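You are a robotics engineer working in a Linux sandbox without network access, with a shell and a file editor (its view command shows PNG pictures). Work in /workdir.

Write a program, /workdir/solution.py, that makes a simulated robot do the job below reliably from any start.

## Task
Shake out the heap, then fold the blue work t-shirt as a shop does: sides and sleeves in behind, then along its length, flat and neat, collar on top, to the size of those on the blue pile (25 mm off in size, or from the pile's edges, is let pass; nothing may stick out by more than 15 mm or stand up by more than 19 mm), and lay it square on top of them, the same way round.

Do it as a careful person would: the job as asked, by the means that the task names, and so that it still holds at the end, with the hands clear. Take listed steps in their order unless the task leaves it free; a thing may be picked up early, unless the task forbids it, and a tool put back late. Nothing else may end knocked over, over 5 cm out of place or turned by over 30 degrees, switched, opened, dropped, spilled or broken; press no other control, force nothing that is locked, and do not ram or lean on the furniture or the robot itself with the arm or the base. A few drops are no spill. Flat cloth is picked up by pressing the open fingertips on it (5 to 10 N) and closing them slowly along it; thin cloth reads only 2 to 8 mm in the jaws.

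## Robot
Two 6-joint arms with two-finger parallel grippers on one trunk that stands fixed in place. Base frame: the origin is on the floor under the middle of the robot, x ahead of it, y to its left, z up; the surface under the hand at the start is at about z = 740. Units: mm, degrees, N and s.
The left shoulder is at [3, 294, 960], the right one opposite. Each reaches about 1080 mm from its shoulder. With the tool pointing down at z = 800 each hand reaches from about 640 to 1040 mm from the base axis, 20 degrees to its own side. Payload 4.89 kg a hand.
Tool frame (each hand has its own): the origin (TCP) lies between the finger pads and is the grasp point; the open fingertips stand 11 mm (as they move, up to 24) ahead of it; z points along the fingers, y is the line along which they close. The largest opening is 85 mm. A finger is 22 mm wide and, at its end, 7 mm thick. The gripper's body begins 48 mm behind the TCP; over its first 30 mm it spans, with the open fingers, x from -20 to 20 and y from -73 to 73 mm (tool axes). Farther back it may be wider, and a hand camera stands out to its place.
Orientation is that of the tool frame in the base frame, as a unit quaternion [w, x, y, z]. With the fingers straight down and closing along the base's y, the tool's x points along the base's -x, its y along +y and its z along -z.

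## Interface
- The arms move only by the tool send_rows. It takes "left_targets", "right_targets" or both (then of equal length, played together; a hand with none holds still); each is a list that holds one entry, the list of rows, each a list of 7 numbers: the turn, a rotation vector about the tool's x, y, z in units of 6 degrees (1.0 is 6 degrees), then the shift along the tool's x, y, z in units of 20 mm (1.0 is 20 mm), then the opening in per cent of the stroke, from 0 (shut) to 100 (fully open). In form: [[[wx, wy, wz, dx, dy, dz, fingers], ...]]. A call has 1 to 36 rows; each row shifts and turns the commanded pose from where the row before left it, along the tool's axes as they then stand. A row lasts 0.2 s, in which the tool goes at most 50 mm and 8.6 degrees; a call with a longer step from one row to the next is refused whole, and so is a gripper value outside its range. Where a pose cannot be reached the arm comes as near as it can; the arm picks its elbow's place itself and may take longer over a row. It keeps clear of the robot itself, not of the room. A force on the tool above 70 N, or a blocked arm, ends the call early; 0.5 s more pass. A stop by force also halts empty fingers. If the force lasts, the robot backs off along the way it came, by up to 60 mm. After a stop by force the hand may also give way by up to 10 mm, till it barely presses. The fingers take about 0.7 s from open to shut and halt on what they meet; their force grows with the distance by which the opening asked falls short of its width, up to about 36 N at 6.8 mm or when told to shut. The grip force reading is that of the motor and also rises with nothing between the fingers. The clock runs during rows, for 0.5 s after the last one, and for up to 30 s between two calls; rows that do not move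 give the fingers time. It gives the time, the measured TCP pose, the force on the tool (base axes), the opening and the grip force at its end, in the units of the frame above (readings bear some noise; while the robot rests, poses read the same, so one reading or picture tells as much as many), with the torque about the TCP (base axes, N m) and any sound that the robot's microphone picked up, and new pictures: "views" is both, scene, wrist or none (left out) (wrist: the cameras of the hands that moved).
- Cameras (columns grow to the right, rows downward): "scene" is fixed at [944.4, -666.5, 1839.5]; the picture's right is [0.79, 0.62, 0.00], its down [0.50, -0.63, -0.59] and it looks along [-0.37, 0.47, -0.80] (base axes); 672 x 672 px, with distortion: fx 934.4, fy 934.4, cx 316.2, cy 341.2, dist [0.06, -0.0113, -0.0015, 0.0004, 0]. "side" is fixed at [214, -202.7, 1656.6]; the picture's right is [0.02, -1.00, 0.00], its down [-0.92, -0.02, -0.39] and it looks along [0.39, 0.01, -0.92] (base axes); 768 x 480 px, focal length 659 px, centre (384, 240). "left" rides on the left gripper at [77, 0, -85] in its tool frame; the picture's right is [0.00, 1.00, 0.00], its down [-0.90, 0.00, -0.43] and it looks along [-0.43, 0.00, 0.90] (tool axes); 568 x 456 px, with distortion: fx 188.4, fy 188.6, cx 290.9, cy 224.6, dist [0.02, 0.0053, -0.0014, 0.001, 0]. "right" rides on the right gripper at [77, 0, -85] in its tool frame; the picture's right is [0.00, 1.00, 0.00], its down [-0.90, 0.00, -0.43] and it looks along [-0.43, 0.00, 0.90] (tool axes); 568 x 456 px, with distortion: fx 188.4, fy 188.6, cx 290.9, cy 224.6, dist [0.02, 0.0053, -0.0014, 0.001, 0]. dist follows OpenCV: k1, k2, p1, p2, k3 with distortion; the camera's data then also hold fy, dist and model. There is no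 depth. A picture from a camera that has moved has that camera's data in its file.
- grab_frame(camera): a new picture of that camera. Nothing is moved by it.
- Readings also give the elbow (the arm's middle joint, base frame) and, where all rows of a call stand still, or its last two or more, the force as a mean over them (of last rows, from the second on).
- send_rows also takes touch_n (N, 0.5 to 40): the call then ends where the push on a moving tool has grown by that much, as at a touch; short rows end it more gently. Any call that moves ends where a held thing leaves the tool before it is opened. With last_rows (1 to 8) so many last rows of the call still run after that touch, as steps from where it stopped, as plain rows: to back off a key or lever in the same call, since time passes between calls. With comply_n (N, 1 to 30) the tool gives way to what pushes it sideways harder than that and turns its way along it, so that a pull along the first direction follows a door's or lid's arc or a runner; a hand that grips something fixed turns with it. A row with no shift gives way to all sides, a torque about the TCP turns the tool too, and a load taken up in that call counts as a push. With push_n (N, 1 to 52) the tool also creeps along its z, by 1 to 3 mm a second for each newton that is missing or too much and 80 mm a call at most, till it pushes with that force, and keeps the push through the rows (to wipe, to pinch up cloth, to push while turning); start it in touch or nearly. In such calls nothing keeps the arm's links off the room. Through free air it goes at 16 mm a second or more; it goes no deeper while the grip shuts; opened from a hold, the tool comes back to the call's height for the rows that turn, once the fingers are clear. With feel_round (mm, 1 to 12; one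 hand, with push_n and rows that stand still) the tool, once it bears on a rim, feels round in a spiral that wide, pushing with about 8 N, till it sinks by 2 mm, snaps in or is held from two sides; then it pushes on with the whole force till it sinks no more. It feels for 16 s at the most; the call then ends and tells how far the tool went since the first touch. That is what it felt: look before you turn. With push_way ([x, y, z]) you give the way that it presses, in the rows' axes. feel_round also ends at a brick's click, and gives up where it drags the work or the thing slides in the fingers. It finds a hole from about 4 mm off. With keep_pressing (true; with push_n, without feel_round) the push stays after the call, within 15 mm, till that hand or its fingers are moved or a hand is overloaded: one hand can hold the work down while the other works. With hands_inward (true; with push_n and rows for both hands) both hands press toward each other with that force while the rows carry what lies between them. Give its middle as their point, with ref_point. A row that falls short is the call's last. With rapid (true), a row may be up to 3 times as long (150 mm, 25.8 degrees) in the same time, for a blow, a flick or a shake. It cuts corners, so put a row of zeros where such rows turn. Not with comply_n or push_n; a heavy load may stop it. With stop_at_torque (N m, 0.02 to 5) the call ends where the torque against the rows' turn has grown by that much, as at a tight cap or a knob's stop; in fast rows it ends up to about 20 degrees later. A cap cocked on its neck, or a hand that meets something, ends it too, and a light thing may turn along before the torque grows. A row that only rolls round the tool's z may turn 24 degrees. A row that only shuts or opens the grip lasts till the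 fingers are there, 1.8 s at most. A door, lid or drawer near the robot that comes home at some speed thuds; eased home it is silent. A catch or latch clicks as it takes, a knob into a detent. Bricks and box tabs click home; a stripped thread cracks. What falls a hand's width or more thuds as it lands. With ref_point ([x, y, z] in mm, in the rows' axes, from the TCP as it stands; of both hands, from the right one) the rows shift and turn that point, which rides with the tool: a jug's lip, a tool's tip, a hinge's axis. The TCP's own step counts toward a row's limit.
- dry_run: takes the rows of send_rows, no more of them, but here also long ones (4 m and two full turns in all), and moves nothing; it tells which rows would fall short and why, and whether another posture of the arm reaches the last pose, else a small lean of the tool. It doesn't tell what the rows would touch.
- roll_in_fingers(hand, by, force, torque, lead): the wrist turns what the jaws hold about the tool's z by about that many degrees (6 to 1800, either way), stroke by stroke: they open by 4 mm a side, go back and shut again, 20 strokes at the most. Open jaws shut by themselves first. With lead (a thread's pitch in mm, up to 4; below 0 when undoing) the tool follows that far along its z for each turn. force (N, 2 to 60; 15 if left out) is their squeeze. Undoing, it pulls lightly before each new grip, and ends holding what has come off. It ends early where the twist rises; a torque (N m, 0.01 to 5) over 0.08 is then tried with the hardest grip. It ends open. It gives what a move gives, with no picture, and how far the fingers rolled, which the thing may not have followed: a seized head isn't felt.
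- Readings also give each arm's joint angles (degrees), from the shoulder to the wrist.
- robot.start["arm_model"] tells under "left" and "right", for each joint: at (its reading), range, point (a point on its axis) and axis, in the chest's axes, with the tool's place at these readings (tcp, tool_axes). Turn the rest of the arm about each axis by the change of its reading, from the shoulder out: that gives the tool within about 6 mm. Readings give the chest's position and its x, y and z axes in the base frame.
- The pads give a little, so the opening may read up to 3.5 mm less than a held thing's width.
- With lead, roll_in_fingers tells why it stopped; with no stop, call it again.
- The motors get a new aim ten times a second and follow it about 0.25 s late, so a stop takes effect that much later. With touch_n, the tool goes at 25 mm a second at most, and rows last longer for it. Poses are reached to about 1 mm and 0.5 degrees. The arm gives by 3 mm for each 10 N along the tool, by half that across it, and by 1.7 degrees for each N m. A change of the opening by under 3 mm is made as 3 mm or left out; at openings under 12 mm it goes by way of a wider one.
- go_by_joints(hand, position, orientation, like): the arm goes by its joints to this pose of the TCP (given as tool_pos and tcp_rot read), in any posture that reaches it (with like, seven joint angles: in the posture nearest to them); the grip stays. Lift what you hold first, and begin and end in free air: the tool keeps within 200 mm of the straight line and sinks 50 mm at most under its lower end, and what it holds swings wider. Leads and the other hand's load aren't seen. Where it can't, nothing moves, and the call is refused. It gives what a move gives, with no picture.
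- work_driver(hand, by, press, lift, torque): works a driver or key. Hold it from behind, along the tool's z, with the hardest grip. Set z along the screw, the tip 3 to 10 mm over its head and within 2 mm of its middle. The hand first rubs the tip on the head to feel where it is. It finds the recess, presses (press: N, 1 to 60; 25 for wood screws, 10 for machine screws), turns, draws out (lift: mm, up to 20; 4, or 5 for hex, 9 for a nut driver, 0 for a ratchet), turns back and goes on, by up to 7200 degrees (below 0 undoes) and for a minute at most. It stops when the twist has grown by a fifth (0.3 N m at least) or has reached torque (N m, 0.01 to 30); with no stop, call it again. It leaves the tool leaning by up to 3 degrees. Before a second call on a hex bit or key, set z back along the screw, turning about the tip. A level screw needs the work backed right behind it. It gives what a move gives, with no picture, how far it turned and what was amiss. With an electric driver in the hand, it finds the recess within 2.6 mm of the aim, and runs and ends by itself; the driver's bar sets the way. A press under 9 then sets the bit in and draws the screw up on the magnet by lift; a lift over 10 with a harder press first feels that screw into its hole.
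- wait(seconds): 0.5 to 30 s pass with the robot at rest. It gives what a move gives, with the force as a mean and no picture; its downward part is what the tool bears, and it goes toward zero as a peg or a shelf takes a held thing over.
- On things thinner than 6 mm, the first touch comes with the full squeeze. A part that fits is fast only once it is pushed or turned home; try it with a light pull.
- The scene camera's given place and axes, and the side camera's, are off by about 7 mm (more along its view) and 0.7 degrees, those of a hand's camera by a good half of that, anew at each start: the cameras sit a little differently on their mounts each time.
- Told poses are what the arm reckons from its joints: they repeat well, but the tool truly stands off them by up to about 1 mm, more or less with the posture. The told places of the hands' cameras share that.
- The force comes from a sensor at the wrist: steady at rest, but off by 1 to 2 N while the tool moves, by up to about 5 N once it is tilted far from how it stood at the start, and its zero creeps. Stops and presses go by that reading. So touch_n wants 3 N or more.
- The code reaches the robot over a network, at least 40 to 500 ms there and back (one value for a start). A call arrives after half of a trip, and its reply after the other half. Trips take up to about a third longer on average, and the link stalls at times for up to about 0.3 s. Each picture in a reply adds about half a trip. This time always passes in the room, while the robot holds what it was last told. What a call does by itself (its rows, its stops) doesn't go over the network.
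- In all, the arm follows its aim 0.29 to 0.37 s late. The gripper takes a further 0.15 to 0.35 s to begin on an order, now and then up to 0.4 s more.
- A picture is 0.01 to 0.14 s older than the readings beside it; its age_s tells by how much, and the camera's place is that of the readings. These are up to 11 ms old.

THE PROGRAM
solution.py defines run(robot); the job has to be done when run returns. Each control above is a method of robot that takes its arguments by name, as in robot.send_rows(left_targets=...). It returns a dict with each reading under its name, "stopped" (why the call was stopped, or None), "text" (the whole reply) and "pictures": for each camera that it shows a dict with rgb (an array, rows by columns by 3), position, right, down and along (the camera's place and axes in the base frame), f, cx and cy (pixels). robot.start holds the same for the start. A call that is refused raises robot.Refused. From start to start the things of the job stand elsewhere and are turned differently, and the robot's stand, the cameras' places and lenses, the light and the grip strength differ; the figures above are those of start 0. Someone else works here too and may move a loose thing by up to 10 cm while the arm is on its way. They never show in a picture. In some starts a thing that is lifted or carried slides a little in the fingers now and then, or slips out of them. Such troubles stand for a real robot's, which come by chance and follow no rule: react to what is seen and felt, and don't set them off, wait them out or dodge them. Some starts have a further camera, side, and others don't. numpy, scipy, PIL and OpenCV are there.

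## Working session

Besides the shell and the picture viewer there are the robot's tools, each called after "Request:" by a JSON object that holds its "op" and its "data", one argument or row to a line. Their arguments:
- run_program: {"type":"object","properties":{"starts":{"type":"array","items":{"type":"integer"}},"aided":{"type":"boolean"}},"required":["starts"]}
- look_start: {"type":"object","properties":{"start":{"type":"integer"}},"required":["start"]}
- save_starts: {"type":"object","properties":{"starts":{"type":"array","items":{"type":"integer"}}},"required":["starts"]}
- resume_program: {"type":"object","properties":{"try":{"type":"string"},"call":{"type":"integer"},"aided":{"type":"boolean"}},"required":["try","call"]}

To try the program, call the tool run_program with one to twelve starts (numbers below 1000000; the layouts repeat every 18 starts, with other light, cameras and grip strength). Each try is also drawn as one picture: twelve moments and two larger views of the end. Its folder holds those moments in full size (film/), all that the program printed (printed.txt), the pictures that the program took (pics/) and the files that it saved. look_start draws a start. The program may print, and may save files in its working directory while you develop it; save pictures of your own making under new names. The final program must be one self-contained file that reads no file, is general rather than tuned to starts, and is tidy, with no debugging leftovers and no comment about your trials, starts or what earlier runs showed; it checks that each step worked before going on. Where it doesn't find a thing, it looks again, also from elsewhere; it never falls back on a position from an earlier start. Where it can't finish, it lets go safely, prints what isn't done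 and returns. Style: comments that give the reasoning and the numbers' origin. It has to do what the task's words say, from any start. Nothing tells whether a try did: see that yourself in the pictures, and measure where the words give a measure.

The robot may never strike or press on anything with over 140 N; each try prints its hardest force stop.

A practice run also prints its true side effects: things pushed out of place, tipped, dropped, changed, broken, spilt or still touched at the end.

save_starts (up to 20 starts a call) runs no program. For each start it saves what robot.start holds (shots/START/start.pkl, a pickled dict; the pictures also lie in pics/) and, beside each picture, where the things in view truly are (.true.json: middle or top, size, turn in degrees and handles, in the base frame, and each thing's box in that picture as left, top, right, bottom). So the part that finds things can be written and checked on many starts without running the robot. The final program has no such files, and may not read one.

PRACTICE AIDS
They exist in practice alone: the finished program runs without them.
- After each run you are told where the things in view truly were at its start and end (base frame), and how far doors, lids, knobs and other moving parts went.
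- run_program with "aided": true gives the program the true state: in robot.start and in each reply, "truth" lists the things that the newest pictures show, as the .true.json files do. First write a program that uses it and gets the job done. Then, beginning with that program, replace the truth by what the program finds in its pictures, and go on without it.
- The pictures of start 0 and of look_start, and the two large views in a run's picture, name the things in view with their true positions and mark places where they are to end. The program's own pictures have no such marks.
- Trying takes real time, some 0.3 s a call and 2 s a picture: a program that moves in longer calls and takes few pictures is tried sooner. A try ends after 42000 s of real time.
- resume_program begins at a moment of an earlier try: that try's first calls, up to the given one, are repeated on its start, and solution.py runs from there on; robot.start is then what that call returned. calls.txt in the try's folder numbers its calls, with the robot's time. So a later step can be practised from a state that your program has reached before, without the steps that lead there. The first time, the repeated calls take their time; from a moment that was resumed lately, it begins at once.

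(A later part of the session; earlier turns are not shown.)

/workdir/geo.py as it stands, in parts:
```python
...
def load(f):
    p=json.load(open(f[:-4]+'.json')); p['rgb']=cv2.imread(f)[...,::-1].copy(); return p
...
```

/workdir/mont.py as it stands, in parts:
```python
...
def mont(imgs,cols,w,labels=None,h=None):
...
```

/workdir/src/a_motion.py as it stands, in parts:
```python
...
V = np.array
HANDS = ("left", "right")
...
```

```bash
cd /workdir && cat fake.py; cat v/end.py; cat mont.py; nproc; free -g
```

```text
import sys,pickle,os,copy
os.makedirs('/tmp/fk_start0',exist_ok=True); os.chdir('/tmp/fk_start0')
exec(open('/workdir/solution.py').read())
from v.t2 import TAB,PIL
LINES=[]
exec(os.environ.get('VAR',''))
def log(*a): LINES.append(' '.join(map(str,a)))
def snap(*a,**k): pass
DevJob.keep=lambda *a: None
class F:
    def __init__(s,i):
        s.start=pickle.load(open(f'/workdir/shots/{i}/start.pkl','rb')); s.st=dict(s.start); s.st.update(stopped=None,text='',clock=0.)
    def send_rows(s,**k):
        st=dict(s.st)
        for h in HANDS:
            if h+'_targets' not in k: continue
            rows=k[h+'_targets'][0]; assert len(rows)<=36
            if 'touch_n' in k: rows=rows[:max(1,len(rows)//2)]
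            p=V(st[h+'_tool_pos'],float); R=Rotation.from_quat(np.roll(st[h+'_tcp_rot'],-1))
            m=3 if k.get('rapid') else 1
            for r in rows:
                assert np.linalg.norm(r[3:6])*20<=50*m and np.linalg.norm(r[:3])*6<=8.6*m and 0<=r[6]<=100,r
                p=p+R.apply(V(r[3:6])*20); R=R*Rotation.from_rotvec(V(r[:3])*6,degrees=True)
            st[h+'_tool_pos']=p; st[h+'_tcp_rot']=np.roll(R.as_quat(),1); st[h+'_gripper_width']=max(rows[-1][6]*.85,4)
        st['clock']=round(st['clock']+.5+.2*len(rows),1); s.st=st; return st
class FV:
    def __init__(s,mask,ink): s.seen=np.ones_like(mask); s.blue=(mask&~ink)*1.; s.rgb=None
    def behind(s,p): return polygon(p.corners(14))
def inkof(r): return polygon(Rect(r.point(LENGTH/2-PRINT),r.axis,100,110).corners())
class FJ(DevJob):
    ink=np.zeros(GRID.shape[:2],bool)
    def views(s,hands=HANDS,height=3): return [FV(s.mask,s.ink)]
    def loose_cloth(s):
        s.n+=1; S=lambda *p: polygon(V([s.spot(*q) for q in p]))
        s.mask=[S((150,-60),(495,-440),(380,-480),(200,-200)),S((110,-30),(500,-300),(520,-480),(110,-730)),S((110,-140),(580,-140),(580,-615),(110,-615))][min(s.n-1,2)]
        return super().loose_cloth()
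for i in map(int,sys.argv[2:] or range(18)):
    LINES.clear(); j=FJ(F(i)); j.arms.corner=V(TAB[i],float); j.n=0
    j.table=polygon(j.spot(0, 0) + V([[-30, 0], [DEPTH, 0], [DEPTH, -WIDTH], [-30, -WIDTH]]))
    j.pile=Rect(V(PIL[i][:2])+V([-10,-3]),towards(PIL[i][2]+89),343,273)
    tip=V(pickle.load(open(__import__('glob').glob(f'/workdir/runs/01[78]_start{i}/b.pkl')[0],'rb'))['truth'][0]['own_corners'][2][:2])+V([-10,15])
    def over(): j.go(dict(left=j.lookout("left", 219,-250),right=j.lookout("right", 219,-830))); return Cloth(j.views(),j.table,j.pile)
    try:
        j.mask=polygon(V([tip,tip+(200,-60),tip+(200,150)])); over(); j.spread((tip,V([-1.,0])))
        j.next_step(over())
        neck,way=j.flat_place(); b=Rect(neck+330*towards(way),-towards(way),660,475); j.mask=polygon(Rect(b.point(-8),b.axis,644,475).corners()); j.ink=inkof(b)
        j.next_step(over())
        m=j.grip_line()[0]; yl=max(min(j.pile.corners()[:,1].max()+632,j.spot(0,-20)[1]),j.spot(0,-80)[1])
        b=Rect((j.spot(48+STRIP/2,0)[0],yl+36-330),(0,1),660,STRIP); j.mask=polygon(b.corners()); j.ink=inkof(b)
        j.next_step(over()); final_look(j)
    except Trouble as e: LINES.append('TROUBLE '+str(e)); print('TROUBLE',e)
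    print(i,'clock',j.arms.last['clock'],'flat',j.flat_place()[0]-j.arms.corner,j.flat_place()[1])
    for l in LINES:
        if l.startswith('====='): stage=l.split()[1]
        m=re.search(r"'room': (-?\d+), 'limits': (-?\d+), 'arms': (-?\d+)",l)
        if sys.argv[1]=='v' or 'NEAR' in l or (m and min(map(int,m.groups()))<int(sys.argv[1])): print('   ',stage if 'stage' in dir() else '',l)
# usage: end.py runs [starts]  -> v/e.png (top view in the pile's true frame + two silhouettes with height lines at 20 and 38 over the pile)
import sys,os; sys.path.insert(0,'/workdir')
from vt import *
from v.t2 import PIL
def norm(im): im=im.astype(np.float32); return np.clip(im*150/np.percentile(im,80),0,255).astype(np.uint8)[...,::-1].copy()
def ortho(cam,c,yaw,h,s=1.0,L=215,W=200):
    ax=towards(yaw); u,w=np.mgrid[L:-L:-1/s,W:-W:-1/s]
    P=np.dstack([c[0]+u*ax[0]-w*ax[1],c[1]+u*ax[1]+w*ax[0],np.full(u.shape,TOP+h)])
    return cv2.remap(cam['rgb'],project(cam,P)[0].astype(np.float32),None,cv2.INTER_CUBIC)
def elev(cam,c,W=260):
    d=unit(V(c[:2])-V(cam['position'][:2])); z,w=np.mgrid[110:-15:-1.,W:-W:-2*W/400]
    P=np.dstack([c[0]-w*d[1],c[1]+w*d[0],TOP+z]); im=norm(cv2.remap(cam['rgb'],project(cam,P)[0].astype(np.float32),None,cv2.INTER_CUBIC))
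    for h in (39,59,77): im[110-h,::6]=(0,255,255)
    cv2.putText(im,f"az {heading(d):.0f} eye {cam['position'][2]-779:.0f}",(4,120),0,.4,(0,255,255)); return im
if __name__=='__main__':
  ims=[];lab=[]
  for d in sorted(sum([glob.glob(f'/workdir/runs/{r}_start*') for r in sys.argv[1].split(',')],[]),key=lambda d:(d.split('/')[-1][:3],int(d.split('start')[1]))):
    st=int(d.split('start')[1])
    if sys.argv[2:] and str(st) not in sys.argv[2:]: continue
    for f in sorted(glob.glob(d+'/state*_end.pkl')):
      last,corner,pile=pickle.load(open(f,'rb')); p=PIL[st%18]
      im=norm(ortho(last['pictures']['right'],p,p[2]+90,58))
      cv2.rectangle(im,(200-143,215-186),(200+143,215+186),(0,255,255),1)
      col=[im]
      for n in ('side','diag'):
        g=f.replace('_end','_'+n)
        if os.path.exists(g): r=pickle.load(open(g,'rb'))[0]; col.append(elev(r['pictures'][r.get('hand','right')],p))
      ims.append(np.vstack(col)); lab.append(d.split('/')[-1]+' '+(open(d+'/variant.py').readline().strip()[:30] if os.path.exists(d+'/variant.py') else ''))
      for o in last.get('truth') or []:
        if o['name']=='blue work t-shirt':
            R_=Rect(p[:2],towards(p[2]+90),1,1); L=lambda q: np.round(np.append(R_.local(V(q[:2])),q[2]-779)).astype(int).tolist()
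            print(d.split('/')[-1],'top',o['top_z']-779,'mid',L(o['centre']),'neck',L(o['neck']),'corners',[L(q) for q in o['corners']],'own',[L(q) for q in o['own_corners']])
  cv2.imwrite('/workdir/v/e.png',mont(ims,min(len(ims),3 if len(ims)<7 else 4),400,lab))
import sys,cv2,numpy as np
def mont(imgs,cols,w,labels=None,h=None):
    out=[]
    if h is None: h=max(int(i.shape[0]*w/i.shape[1]) for i in imgs)
    for k,i in enumerate(imgs):
        s=min(w/i.shape[1],h/i.shape[0])
        r=cv2.resize(i,(int(i.shape[1]*s),int(i.shape[0]*s)),interpolation=cv2.INTER_AREA)
        c=np.zeros((h,w,3),np.uint8); c[:r.shape[0],:r.shape[1]]=r
        if labels: cv2.putText(c,str(labels[k]),(4,16),0,0.5,(0,255,255),1)
        out.append(c)
    while len(out)%cols: out.append(np.zeros_like(out[0]))
    return np.vstack([np.hstack(out[i:i+cols]) for i in range(0,len(out),cols)])
if __name__=='__main__':
    o,cols,w=sys.argv[1],int(sys.argv[2]),int(sys.argv[3])
    fs=sys.argv[4:]
    cv2.imwrite(o,mont([cv2.imread(f) for f in fs],cols,w,['/'.join(f.split('/')[-3:])[-32:] for f in fs]))
2
               total        used        free      shared  buff/cache   available
Mem:               3           0           3           0           0           3
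Swap:              0           0           0
```

```bash
cd /workdir && ls runs/023_start1/pics | grep png | tr '\n' ' '; echo; sed -n 224,243p runs/023_start1/log.txt; cat runs/023_start1/calls.txt | sed -n 30,50p | cut -c1-120
```

```text
000_left.png 000_right.png 000_scene.png 000_side.png 001_left.png 001_right.png 002_left.png 002_right.png 004_left.png 010_left.png 010_right.png 011_right.png 022_right.png 024_right.png 035_right.png 038_left.png 038_right.png 040_left.png 040_right.png 050_left.png 050_right.png 052_left.png 052_right.png 063_left.png 063_right.png 064_left.png 064_right.png 067_left.png 067_right.png 068_left.png 068_right.png 071_left.png 071_right.png 072_left.png 072_right.png 075_left.png 075_right.png 076_left.png 076_right.png 079_left.png 079_right.png 080_left.png 080_right.png 083_left.png 083_right.png 084_left.png 084_right.png 087_left.png 087_right.png 088_left.png 088_right.png 091_left.png 091_right.png 092_left.png 092_right.png 095_left.png 095_right.png 096_left.png 096_right.png 099_left.png 099_right.png 100_left.png 100_right.png 102_left.png 102_right.png 
OVERVIEW 7 corner [366. 542.] pile [ 610.5 -306.5] -2.0 342 272 area 149300.0 hem None ('strip', array([ 171.9, -329.3]), 90.0, 230)
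===== fold_length 03:44:35
HOVER {'left': (array([ 108.4, -377.3]), 0), 'right': (array([ 238.4, -377.3]), 0)}
  -- rows 15 {'room': 124, 'limits': 79, 'arms': 55} lean {'left': 12, 'right': 7}
     real 4 clock 177.8  
      left [  78.9 -359.    84.2] err [ 1.9 -0.1 -0.5] F [-0.4, 0.0, 0.0] w 44.0 0.1
      right [ 217.5 -402.5   85.9] err [2.1 0.4 1.9] F [0.0, -0.2, -0.3] w 44.0 0.0
      truth [[135, -687, 2], [204, -661, 2], [66, -150, 1], [246, -141, 5]] neck [163. -15.   2.] open 0.45 top 30.0
===== put_down 03:44:40
  -- rows 8 {'room': 155, 'limits': 80, 'arms': 55} lean {'left': 12, 'right': 6}
     real 3 clock 182.6  
      left [  78.6 -359.4  194.2] err [-0.3 -0.4  0. ] F [-0.2, 0.2, 0.1] w 44.8 0.1
      right [ 217.2 -402.2  195.3] err [-0.2  0.3 -0.6] F [-0.4, 0.0, -0.1] w 44.8 0.1
      truth [[135, -687, 2], [204, -661, 2], [66, -150, 1], [246, -141, 5]] neck [163. -15.   2.] open 0.45 top 30.0
  -- rows 12 {'room': 117, 'limits': 114, 'arms': 61} lean {'left': 12, 'right': 10}
     real 3 clock 185.9  
      left [ 219.5 -249.   525.6] err [ 0.5  1.  -0.4] F [0.0, 0.1, 0.0] w 50.1 0.1
      right [ 218.7 -828.9  526.2] err [-0.3  1.1  0.2] F [0.7, 1.0, 0.0] w 50.1 0.1
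      truth [[135, -687, 2], [204, -661, 2], [66, -150, 1], [246, -141, 5]] neck [163. -15.   2.] open 0.45 top 30.0
OVERVIEW 8 corner [366. 542.] pile [ 610.5 -306.8] -2.0 342 272 area 149304.0 hem None ('strip', array([ 171.8, -329.3]), 89.9, 229)
30 120.7 s send_rows
31 126.2 s send_rows
32 131.2 s send_rows
33 135.1 s send_rows
34 139.8 s send_rows
35 142.1 s send_rows
36 144.6 s send_rows
37 147.9 s send_rows
38 156.1 s send_rows
39 158.0 s send_rows
40 164.9 s send_rows
41 169.0 s send_rows
42 172.4 s send_rows
43 177.8 s send_rows
44 182.6 s send_rows
45 185.9 s send_rows
46 190.5 s send_rows
47 193.9 s send_rows
48 197.3 s send_rows
49 202.1 s send_rows
50 206.3 s send_rows
```

```bash
cd /workdir && P=runs/023_start1/pics; python mont.py v/a.png 3 560 $P/064_left.png $P/064_right.png $P/063_left.png runs/023_start1/look07_over.png runs/023_start1/look06_over.png $P/052_right.png
```

```text
(no output)
```

View /workdir/v/a.png

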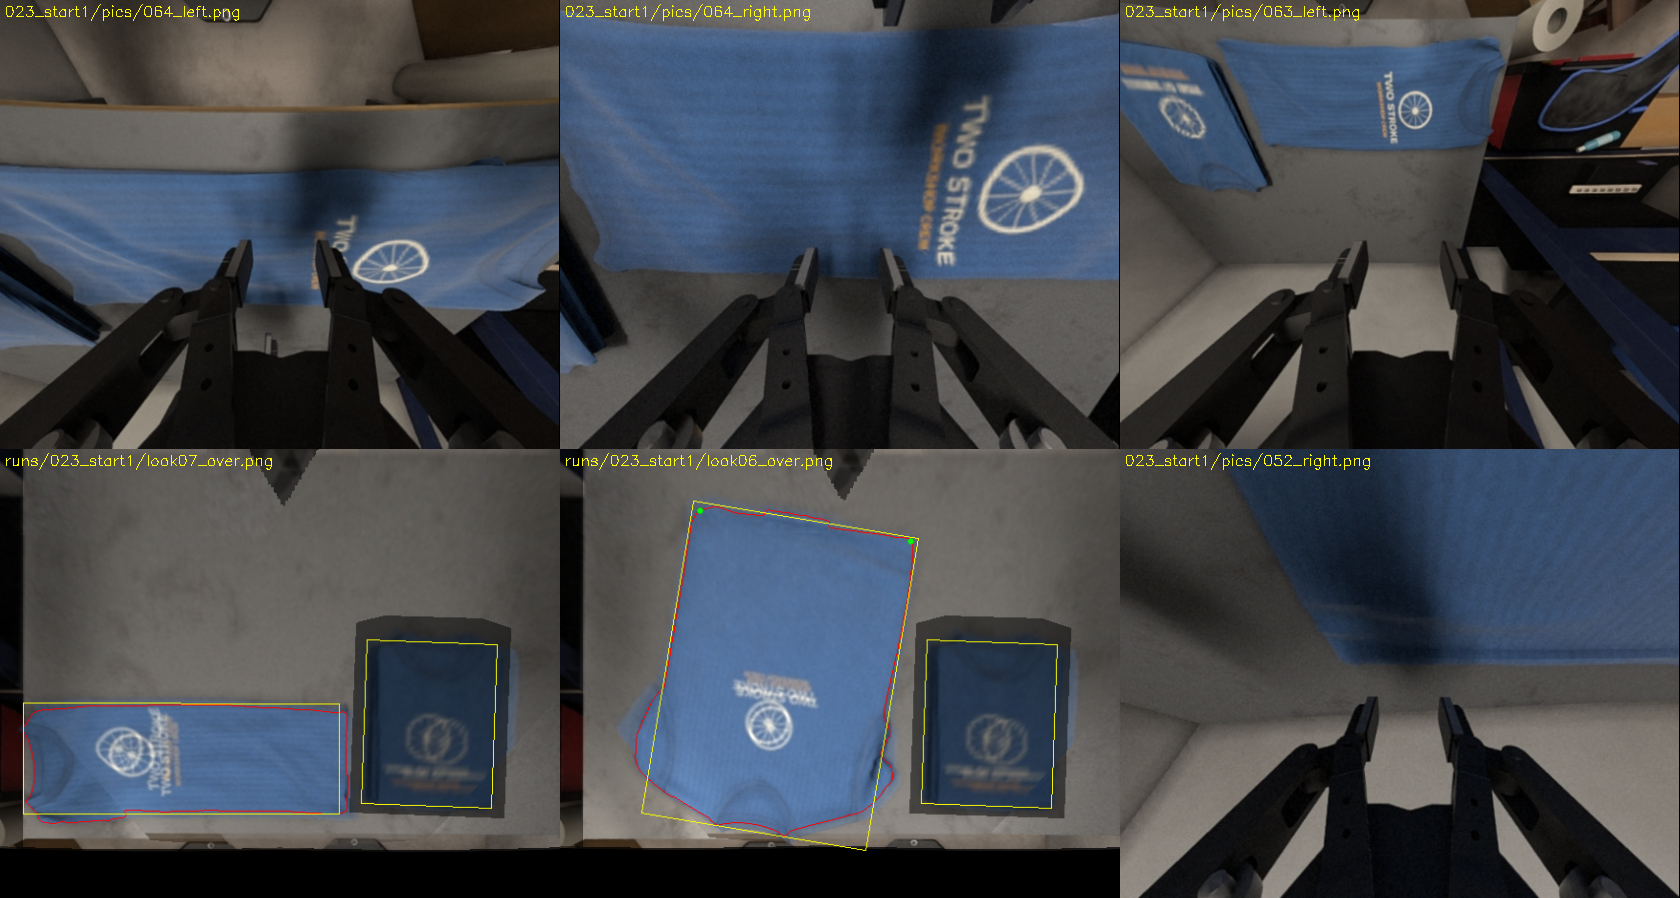

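```bash
cd /workdir && for s in 0 3 4 12 17; do echo "--- $s"; grep "=====\|OVERVIEW\|LOOSE" runs/023_start$s/log.txt | cut -c1-170 | sed 's/array//g; s/corner.*area/area/' | head -16; done
```

```text
--- 0
OVERVIEW 1 area 35432.0 hem None
===== spread 03:16:46
LOOSE 2 74972.0 None
===== shake_and_lay 03:22:39
LOOSE 3 159920.0 None
===== shake_and_lay 03:31:23
LOOSE 4 173344.0 [([782.,  88.]), ([ 762., -364.])]
OVERVIEW 5 area 196620.0 hem [([782.,  84.]), ([ 760., -364.])]
===== lay_flat 03:36:24
===== put_down 03:36:27
OVERVIEW 6 area 196392.0 hem [([780.,  84.]), ([ 760., -364.])]
===== lay_flat 03:36:34
===== put_down 03:36:38
OVERVIEW 7 area 196632.0 hem [([782.,  84.]), ([ 760., -364.])]
===== lay_flat 03:36:44
===== put_down 03:36:48
--- 3
OVERVIEW 1 area 39052.0 hem None
===== spread 03:16:45
LOOSE 2 108328.0 None
===== shake_and_lay 03:23:24
===== put_down 03:23:48
OVERVIEW 3 area 90108.0 hem None
===== spread 03:27:01
===== put_down 03:27:03
OVERVIEW 4 area 90080.0 hem None
===== spread 03:27:07
===== put_down 03:27:10
OVERVIEW 5 area 90132.0 hem None
===== spread 03:27:14
===== put_down 03:27:17
OVERVIEW 6 area 90048.0 hem None
===== spread 03:27:22
--- 4
OVERVIEW 1 area 35760.0 hem None
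===== spread 03:16:46
LOOSE 2 99284.0 None
===== shake_and_lay 03:22:43
LOOSE 3 214136.0 [([810., 238.]), ([ 804., -216.])]
OVERVIEW 4 area 232064.0 hem [([792., 228.]), ([ 788., -216.])]
===== lay_flat 03:30:23
OVERVIEW 5 area 296456.0 hem None
===== spread 03:33:52
LOOSE 6 112252.0 None
===== shake_and_lay 03:37:46
LOOSE 7 123012.0 None
===== shake_and_lay 03:43:35
LOOSE 8 150312.0 None
===== shake_and_lay 03:50:03
LOOSE 9 123520.0 None
--- 12
OVERVIEW 1 area 39820.0 hem None
===== spread 03:16:43
LOOSE 2 104884.0 None
===== shake_and_lay 03:23:18
LOOSE 3 224420.0 [([786.,  78.]), ([ 782., -378.])]
OVERVIEW 4 area 244296.0 hem [([776.,  78.]), ([ 770., -362.])]
===== lay_flat 03:30:48
OVERVIEW 5 area 301636.0 hem [([982.,  72.]), ([ 900., -360.])]
===== lay_flat 03:34:09
===== put_down 03:34:09
OVERVIEW 6 area 300900.0 hem [([982.,  72.]), ([ 904., -358.])]
===== lay_flat 03:34:14
===== put_down 03:34:14
OVERVIEW 7 area 301192.0 hem [([984.,  72.]), ([ 902., -358.])]
===== lay_flat 03:34:19
===== put_down 03:34:19
--- 17
OVERVIEW 1 area 35268.0 hem None
===== spread 03:16:45
LOOSE 2 92640.0 None
===== shake_and_lay 03:22:54
LOOSE 3 172944.0 None
===== shake_and_lay 03:31:03
LOOSE 4 200700.0 [([912., 308.]), ([ 902., -142.])]
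OVERVIEW 5 area 211500.0 hem [([904., 304.]), ([ 900., -144.])]
===== lay_flat 03:35:39
OVERVIEW 6 area 299552.0 hem [([1054.,  304.]), ([ 978., -140.])] ('body', ([ 324.3, -407.3]), 169.3,
===== fold_sides 03:38:42
OVERVIEW 7 area 155764.0 hem None ('strip', ([ 173. , -307.9]), 88.9, 252)
===== fold_length 03:43:02
===== put_down 03:43:05
OVERVIEW 8 area 155248.0 hem None ('strip', ([ 172.9, -306.7]), 88.8, 251)
===== fold_length 03:43:11
```

```bash
cd /workdir && R=runs/023_start; python mont.py v/a.png 4 450 ${R}0/look05_over.png ${R}3/look02_loose.png ${R}3/look03_over.png ${R}4/look04_over.png ${R}4/look05_over.png ${R}12/look04_over.png ${R}12/look05_over.png ${R}17/look06_over.png ${R}4/look06_loose.png ${R}4/look07_loose.png ${R}4/look08_loose.png ${R}17/look07_over.png
```

```text
(no output)
```

View /workdir/v/a.png

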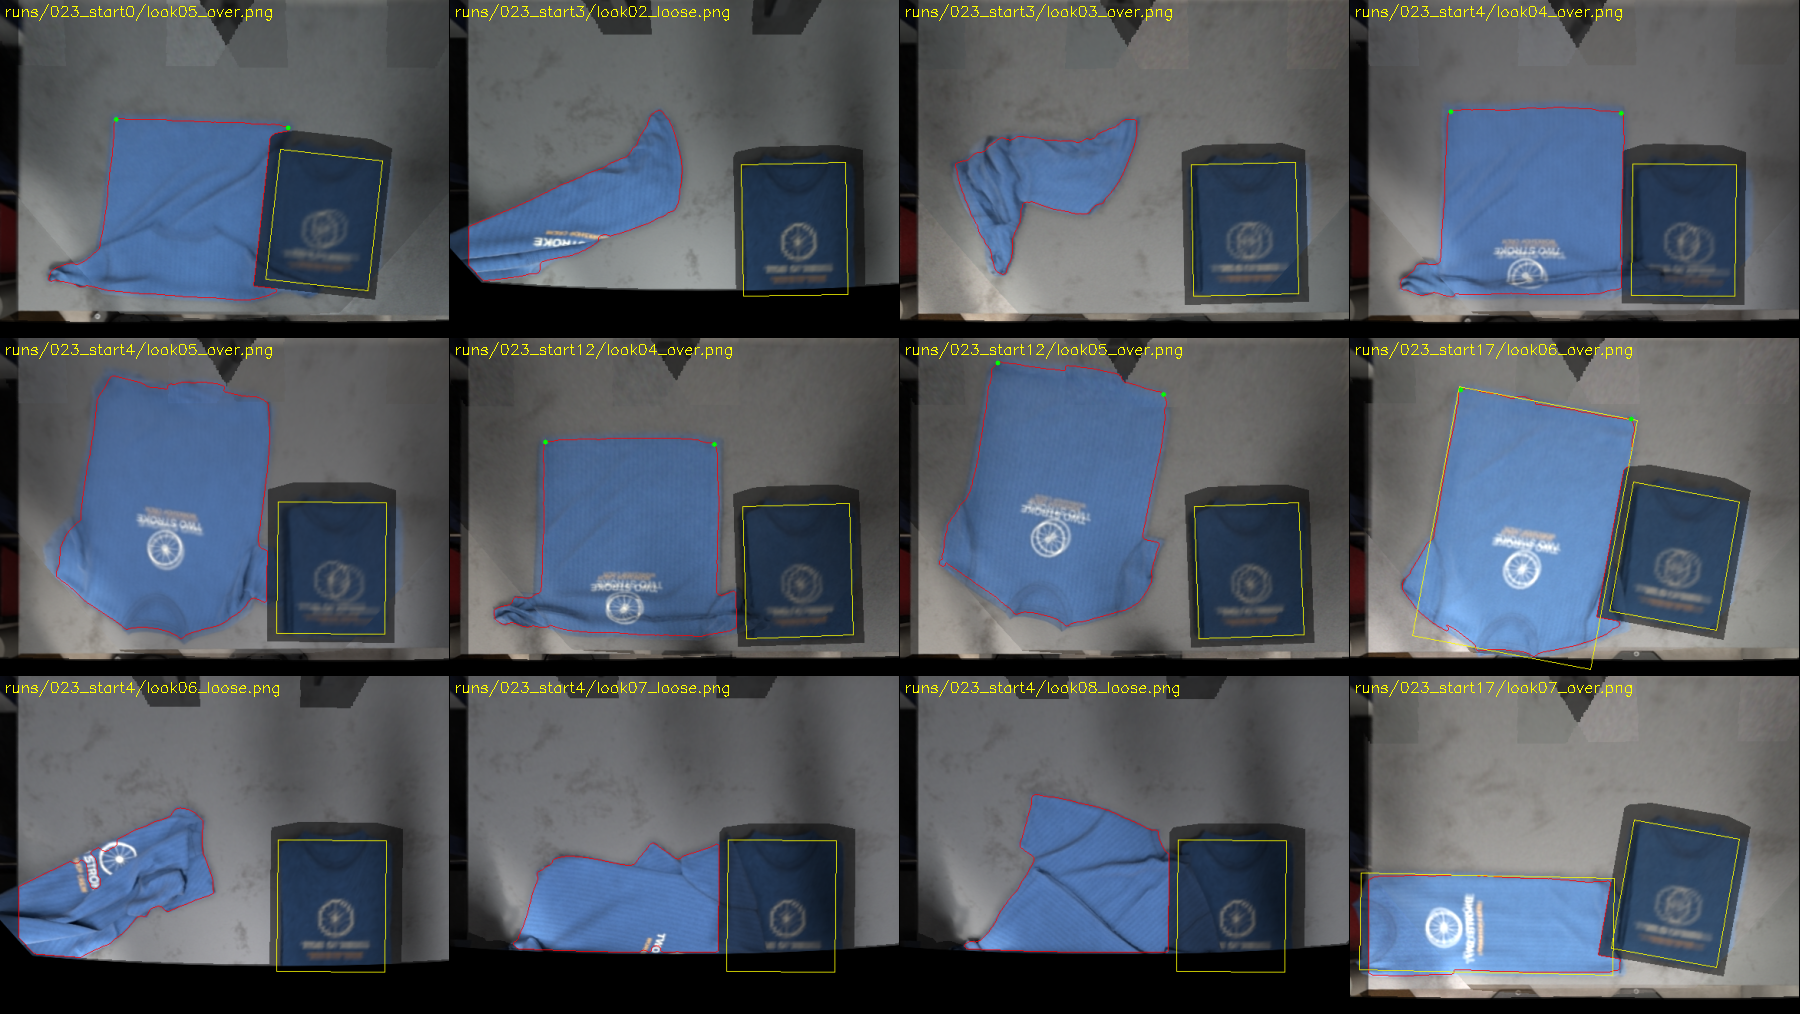

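```bash
cd /workdir && cat > /tmp/a.py <<'E'
import sys; sys.path.insert(0,'/workdir')
from vt import *
ims=[]
for s,n in ((4,5),(12,5)):
    last,corner,pile=pickle.load(open(f'runs/023_start{s}/state{n:02d}_over.pkl','rb'))
    for h in HANDS:
        ims.append(cv2.resize(last['pictures'][h]['rgb'][100:300,120:450,::-1],None,fx=2.6,fy=2.6,interpolation=cv2.INTER_CUBIC))
    for o in last['truth']:
        if 'work' in o['name']: print(V(o['own_corners'])-V([*corner,740]),o['top_z'],V(o['neck'])-V([*corner,740]))
cv2.imwrite('v/a.png',mont(ims,2,800))
E
python /tmp/a.py; sed -n '/===== lay_flat/,/OVERVIEW 5/p' runs/023_start4/log.txt | cut -c1-150
```

```text
[[ 665. -655.    2.]
 [ 728. -233.    4.]
 [ 241. -127.    6.]
 [ 128. -654.   13.]] 781.0 [  64. -353.    2.]
[[ 679. -648.    2.]
 [ 764. -208.    2.]
 [ 263. -118.    9.]
 [ 197. -563.    2.]] 776.0 [  89. -310.    2.]
===== lay_flat 03:30:23
HOVER {'left': (array([ 513.7, -228. ]), 134), 'right': (array([ 510. , -643.7]), 44)}
  -- rows 12 {'room': 41, 'limits': 195, 'arms': 332} lean {'left': 12, 'right': 7}
     real 3 clock 70.6  
      left [ 480.9 -216.    84.8] err [0.2 2.9 0.8] F [-0.3, -0.7, 0.4] w 43.7 0.1
      right [ 475.7 -655.8   83.4] err [-0.8 -1.9  0.4] F [-0.2, -0.2, -0.2] w 43.9 0.1
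      truth [[545, -667, 2], [539, -210, 7], [95, -106, 22], [113, -765, 58]] neck [ 165. -438.    2.] open 0.72 top 66.0
PINCH {'left': (array([ 501. , -215.2]), -46), 'right': (array([ 501.7, -644.2]), 44)}
  -- rows 3 {'room': 38, 'limits': 205, 'arms': 326} lean {'left': 6, 'right': 0}
     real 12 clock 73.4  
      left [ 502.1 -216.4    2.8] err [ 0.5 -0.5 -0.2] F [-0.1, 0.0, 1.1] w 43.7 0.1
      right [ 502.4 -643.6    2.2] err [0.7 0.6 0.2] F [-0.2, -0.6, 0.3] w 43.9 0.1
      truth [[546, -666, 2], [538, -210, 3], [95, -106, 22], [113, -765, 58]] neck [ 165. -438.    2.] open 0.72 top 66.0
  -- send {'push_n': 9.0}
     real 26 clock 76.1  
      left [ 502.1 -216.7    2.6] err [ 0.4 -0.9 -0.4] F [-1.1, -1.2, 9.3] w 5.5 4.0
      right [ 502.9 -643.1    2.6] err [1.2 1.1 0.6] F [-0.3, 1.8, 9.0] w 4.3 3.7
      truth [[529, -650, 1], [525, -222, 2], [98, -108, 21], [112, -765, 60]] neck [ 168. -439.    2.] open 0.73 top 67.0
  -- rows 24 {'room': 32, 'limits': 49, 'arms': 315} lean {'left': 12, 'right': 0}
     real 61 clock 82.0  
      left [   8.2 -132.4  670.3] err [-0.7 -2.6 -5.7] F [0.1, -0.6, -0.4] w 3.6 34.7
      right [ -64.5 -549.3  669.9] err [ 0.6  0.4 -6.1] F [0.4, 0.4, -0.6] w 1.9 34.7
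      truth [[-40, -556, 653], [28, -146, 661], [-25, -89, 186], [-155, -542, 161]] neck [ -68. -318.   58.] open 0.18 top 692.0
  -- rows 1 {'room': 178, 'limits': 43, 'arms': 360} lean {'left': 0, 'right': 0}
     real 19 clock 84.0 stopped in row 1 (right hand): the force on the tool changed by as much as was asked; the commanded pose now lies on the row's
      left [  11.3 -114.8  670.6] err [-1.3 -7.9  0.3] F [-0.4, -2.6, -0.3] w 3.6 34.8
      right [ -67.8 -566.6  670.4] err [1.2 8.2 0.5] F [0.2, 2.7, -0.7] w 2.4 34.6
      truth [[-43, -572, 653], [30, -129, 661], [-8, -90, 187], [-117, -532, 162]] neck [ -22. -329.   63.] open 0.13 top 692.0
  -- rows 22 {'room': 25, 'limits': 53, 'arms': 329} lean {'left': 12, 'right': 0}
     NEAR left rack row 11 ball 13 25 [ 310.5  -48.3 1305.2]
     real 57 clock 89.3  
      left [ 695.4 -233.4    7.6] err [0.3 1.  1.6] F [-1.2, -3.9, 1.1] w 3.6 34.8
      right [ 616.6 -691.2    8.8] err [ 1.1 -5.1  2.8] F [0.4, 3.8, 0.4] w 2.4 34.8
      truth [[632, -689, 1], [719, -242, 4], [242, -128, 6], [115, -647, 12]] neck [  64. -352.    2.] open 0.88 top 41.0
  -- rows 8 {'room': 67, 'limits': 27, 'arms': 344} lean {'left': 12, 'right': 0}
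     real 27 clock 93.6  
      left [ 695.3 -231.8  116.7] err [-0.2  1.6 -0.9] F [-0.3, 0.3, 0.9] w 45.6 0.1
      right [ 616.4 -691.7  117.8] err [-0.2 -0.5 -1. ] F [-0.1, -0.4, -0.3] w 45.1 0.1
      truth [[665, -655, 2], [728, -233, 4], [241, -127, 6], [128, -654, 13]] neck [  64. -353.    2.] open 0.89 top 41.0
  -- rows 15 {'room': 42, 'limits': 78, 'arms': 353} lean {'left': 12, 'right': 10}
     real 4 clock 97.5  
      left [ 219.1 -249.8  525. ] err [ 0.1  0.2 -1. ] F [0.5, 0.2, 0.3] w 50.4 0.1
      right [ 218.1 -828.   525.5] err [-0.9  2.  -0.5] F [0.6, -0.1, -0.3] w 50.4 0.1
      truth [[665, -655, 2], [728, -233, 4], [241, -127, 6], [128, -654, 13]] neck [  64. -353.    2.] open 0.89 top 41.0
OVERVIEW 5 corner [264. 442.] pile [ 483.9 -373.2] -0.5 343 282 area 296456.0 hem None
```

View /workdir/v/a.png

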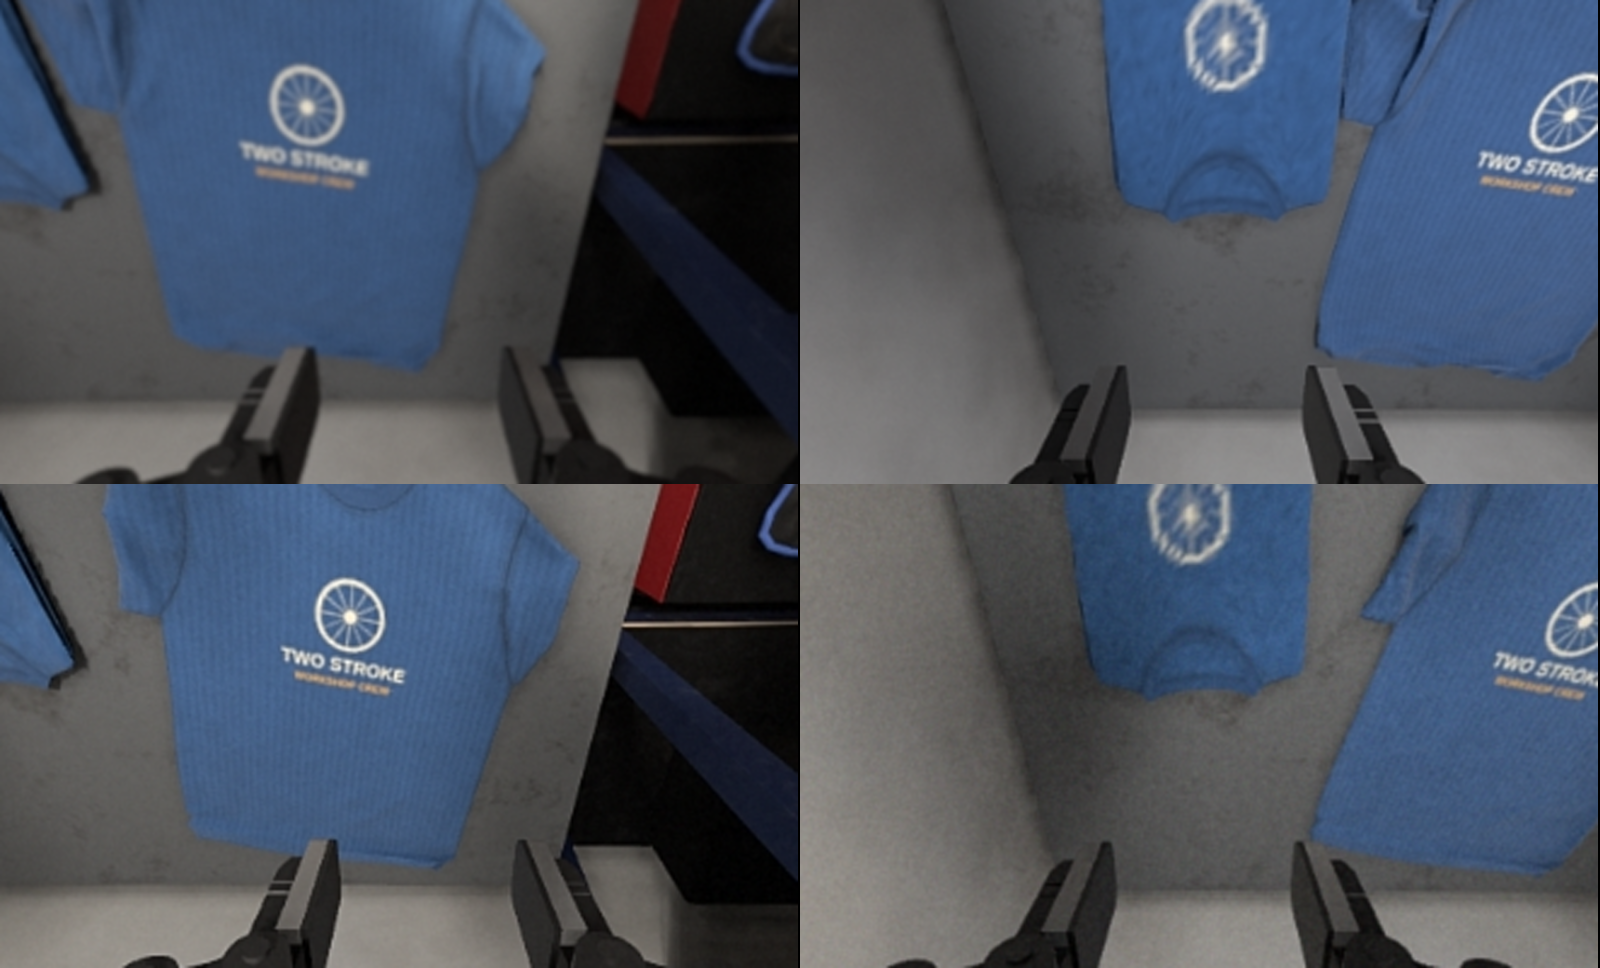

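```bash
cd /workdir && sed -n '/===== spread/,/OVERVIEW 5/p' runs/023_start0/log.txt | grep -v "^  --\|real" | grep "truth\|PINCH\|====\|LOOSE" | uniq | cut -c1-130; echo; sed -n '/LOOSE 2/,/put_down/p' runs/023_start3/log.txt | cut -c1-140
```

```text
===== spread 03:16:46
      truth [[140, -459, 2], [266, -493, 1], [116, -572, 1], [203, -417, 1]] neck [ 365. -576.    5.] open 0.13 top 137.0
PINCH {'left': (array([ 132.9, -556.6]), 47)}
      truth [[140, -459, 2], [266, -493, 2], [118, -572, 1], [203, -417, 1]] neck [ 365. -576.    5.] open 0.13 top 137.0
      truth [[140, -459, 2], [265, -493, 2], [126, -567, 3], [203, -417, 1]] neck [ 364. -577.    6.] open 0.13 top 132.0
      truth [[398, -640, 2], [262, -348, 5], [139, -60, 300], [304, -493, 1]] neck [ 212. -168.    2.] open 0.21 top 319.0
LOOSE 2 74972.0 None
      truth [[398, -640, 2], [262, -348, 5], [140, -61, 300], [304, -493, 1]] neck [ 212. -168.    2.] open 0.21 top 319.0
PINCH {'right': (array([ 386.7, -622.3]), 21)}
      truth [[393, -641, 2], [262, -348, 5], [140, -61, 300], [304, -493, 1]] neck [ 212. -168.    2.] open 0.21 top 319.0
      truth [[387, -624, 1], [262, -348, 5], [139, -61, 300], [304, -493, 1]] neck [ 212. -168.    2.] open 0.21 top 319.0
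===== shake_and_lay 03:22:39
      truth [[308, -831, 606], [348, -566, 285], [300, -171, 611], [298, -621, 116]] neck [ 311. -276.  254.] open 0.16 top 630.0
      truth [[308, -874, 606], [332, -559, 335], [299, -129, 611], [296, -621, 146]] neck [ 312. -275.  269.] open 0.11 top 630.0
      truth [[309, -861, 612], [356, -563, 322], [303, -143, 611], [379, -624, 143]] neck [ 347. -277.  266.] open 0.15 top 635.0
      truth [[79, -841, 43], [339, -533, 13], [76, -97, 36], [493, -616, 1]] neck [ 382. -261.    2.] open 0.61 top 62.0
      truth [[68, -829, 23], [336, -531, 13], [76, -97, 36], [491, -616, 1]] neck [ 382. -260.    2.] open 0.6 top 59.0
LOOSE 3 159920.0 None
      truth [[68, -829, 22], [336, -531, 13], [76, -97, 36], [491, -616, 1]] neck [ 382. -260.    2.] open 0.6 top 59.0
PINCH {'right': (array([ 468.8, -631. ]), 35)}
      truth [[67, -829, 22], [336, -531, 13], [76, -97, 36], [491, -616, 1]] neck [ 382. -260.    2.] open 0.6 top 59.0
      truth [[68, -828, 22], [338, -532, 13], [76, -97, 36], [493, -620, 2]] neck [ 385. -268.    6.] open 0.59 top 59.0
===== shake_and_lay 03:31:23
      truth [[331, -742, 112], [320, -273, 129], [303, -181, 610], [339, -823, 611]] neck [ 350. -494.  426.] open 0.15 top 631.0
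      truth [[310, -732, 136], [297, -271, 155], [303, -149, 609], [341, -852, 609]] neck [ 328. -499.  469.] open 0.12 top 630.0
      truth [[286, -737, 124], [321, -272, 142], [303, -164, 610], [338, -841, 617]] neck [ 330. -499.  449.] open 0.12 top 633.0
      truth [[504, -716, 2], [515, -239, 6], [76, -100, 31], [112, -800, 40]] neck [ 210. -450.    6.] open 0.65 top 64.0
      truth [[497, -711, 5], [515, -240, 7], [76, -99, 32], [80, -765, 31]] neck [ 215. -434.    6.] open 0.64 top 61.0
LOOSE 4 173344.0 [array([782.,  88.]), array([ 762., -364.])]
      truth [[497, -711, 5], [515, -240, 7], [100, -90, 4], [80, -764, 31]] neck [ 215. -434.    6.] open 0.65 top 61.0

LOOSE 2 108328.0 None
HOVER {'right': (array([ 485.8, -508.8]), 31)}
  -- rows 12 {'room': 155, 'limits': 153, 'arms': 415} lean {'right': 7}
     real 42 clock 26.8  
      left [151.8 -59.3 301. ] err  F [0.6, -0.4, -0.1] w 3.5 36.7
      right [ 454.1 -526.8   83. ] err [-0.8 -1.4 -0. ] F [0.2, 0.1, 0.2] w 44.5 0.1
      truth [[527, -490, 2], [270, -385, 10], [137, -59, 296], [317, -511, 1]] neck [ 182. -209.    2.] open 0.27 top 317.0
PINCH {'right': (array([ 487.5, -509. ]), 31)}
  -- rows 4 {'room': 74, 'limits': 130, 'arms': 416} lean {'right': 0}
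     real 22 clock 28.3  
      left [151.9 -59.2 300.9] err  F [0.2, -0.7, -0.1] w 3.5 36.9
      right [ 488.6 -509.9    4. ] err [ 1.1 -0.9  2. ] F [-0.1, -0.2, 5.6] w 44.5 0.6
      truth [[530, -495, 2], [270, -385, 10], [137, -59, 296], [317, -511, 1]] neck [ 182. -209.    2.] open 0.27 top 317.0
  -- send {'push_n': 9.0}
     real 45 clock 31.6  
      left [151.7 -59.3 301. ] err  F [0.3, -1.2, -0.5] w 3.5 35.9
      right [ 488.9 -508.1    6. ] err [1.3 0.9 4. ] F [-1.2, 1.1, 10.1] w 8.8 5.6
      truth [[531, -505, 3], [270, -385, 10], [137, -59, 296], [317, -512, 1]] neck [ 182. -209.    2.] open 0.27 top 317.0
  -- send {}
     real 17 clock 32.8  
      left [151.7 -59.3 301. ] err  F [0.3, -1.2, -0.4] w 3.5 36.2
      right [ 488.9 -508.1    6. ] err [1.3 0.9 4. ] F [-1.1, 0.8, 9.9] w 8.8 5.7
      truth [[531, -505, 3], [270, -385, 10], [137, -59, 296], [317, -512, 1]] neck [ 182. -209.    2.] open 0.27 top 317.0
  -- send {}
     real 20 clock 34.0  
      left [151.7 -59.3 301. ] err  F [0.2, -1.2, -0.3] w 3.5 37.1
      right [ 488.9 -508.1    6. ] err [1.3 0.9 4. ] F [-1.1, 1.0, 10.3] w 8.8 5.7
      truth [[531, -505, 3], [270, -385, 10], [137, -59, 296], [317, -512, 1]] neck [ 182. -209.    2.] open 0.27 top 317.0
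===== shake_and_lay 03:23:24
  -- rows 17 {'room': 115, 'limits': 84, 'arms': 416} lean {'left': 12, 'right': 12}
     real 24 clock 35.6 stopped in row 4 (right hand): the held thing left the tool; the commanded pose is now the measured one ['stopped in
      left [171.6 -75.8 339. ] err [-138.4  117.1 -277. ] F [-0.3, 0.1, 0.0] w 3.5 36.3
      right [ 467.  -545.4  138.4] err [ 157.   261.6 -477.6] F [0.1, 0.3, 0.5] w 0.0 12.8
      truth [[540, -522, 2], [269, -383, 11], [157, -76, 334], [316, -510, 1]] neck [ 190. -200.    2.] open 0.26 top 355.0
===== put_down 03:23:48
```

```bash
cd /workdir && R=runs/023_start0; python mont.py v/a.png 4 450 $R/look01_over.png $R/look02_loose.png $R/look03_loose.png $R/look04_loose.png runs/019_start0/look0[1-4]*.png
```

```text
(no output)
```

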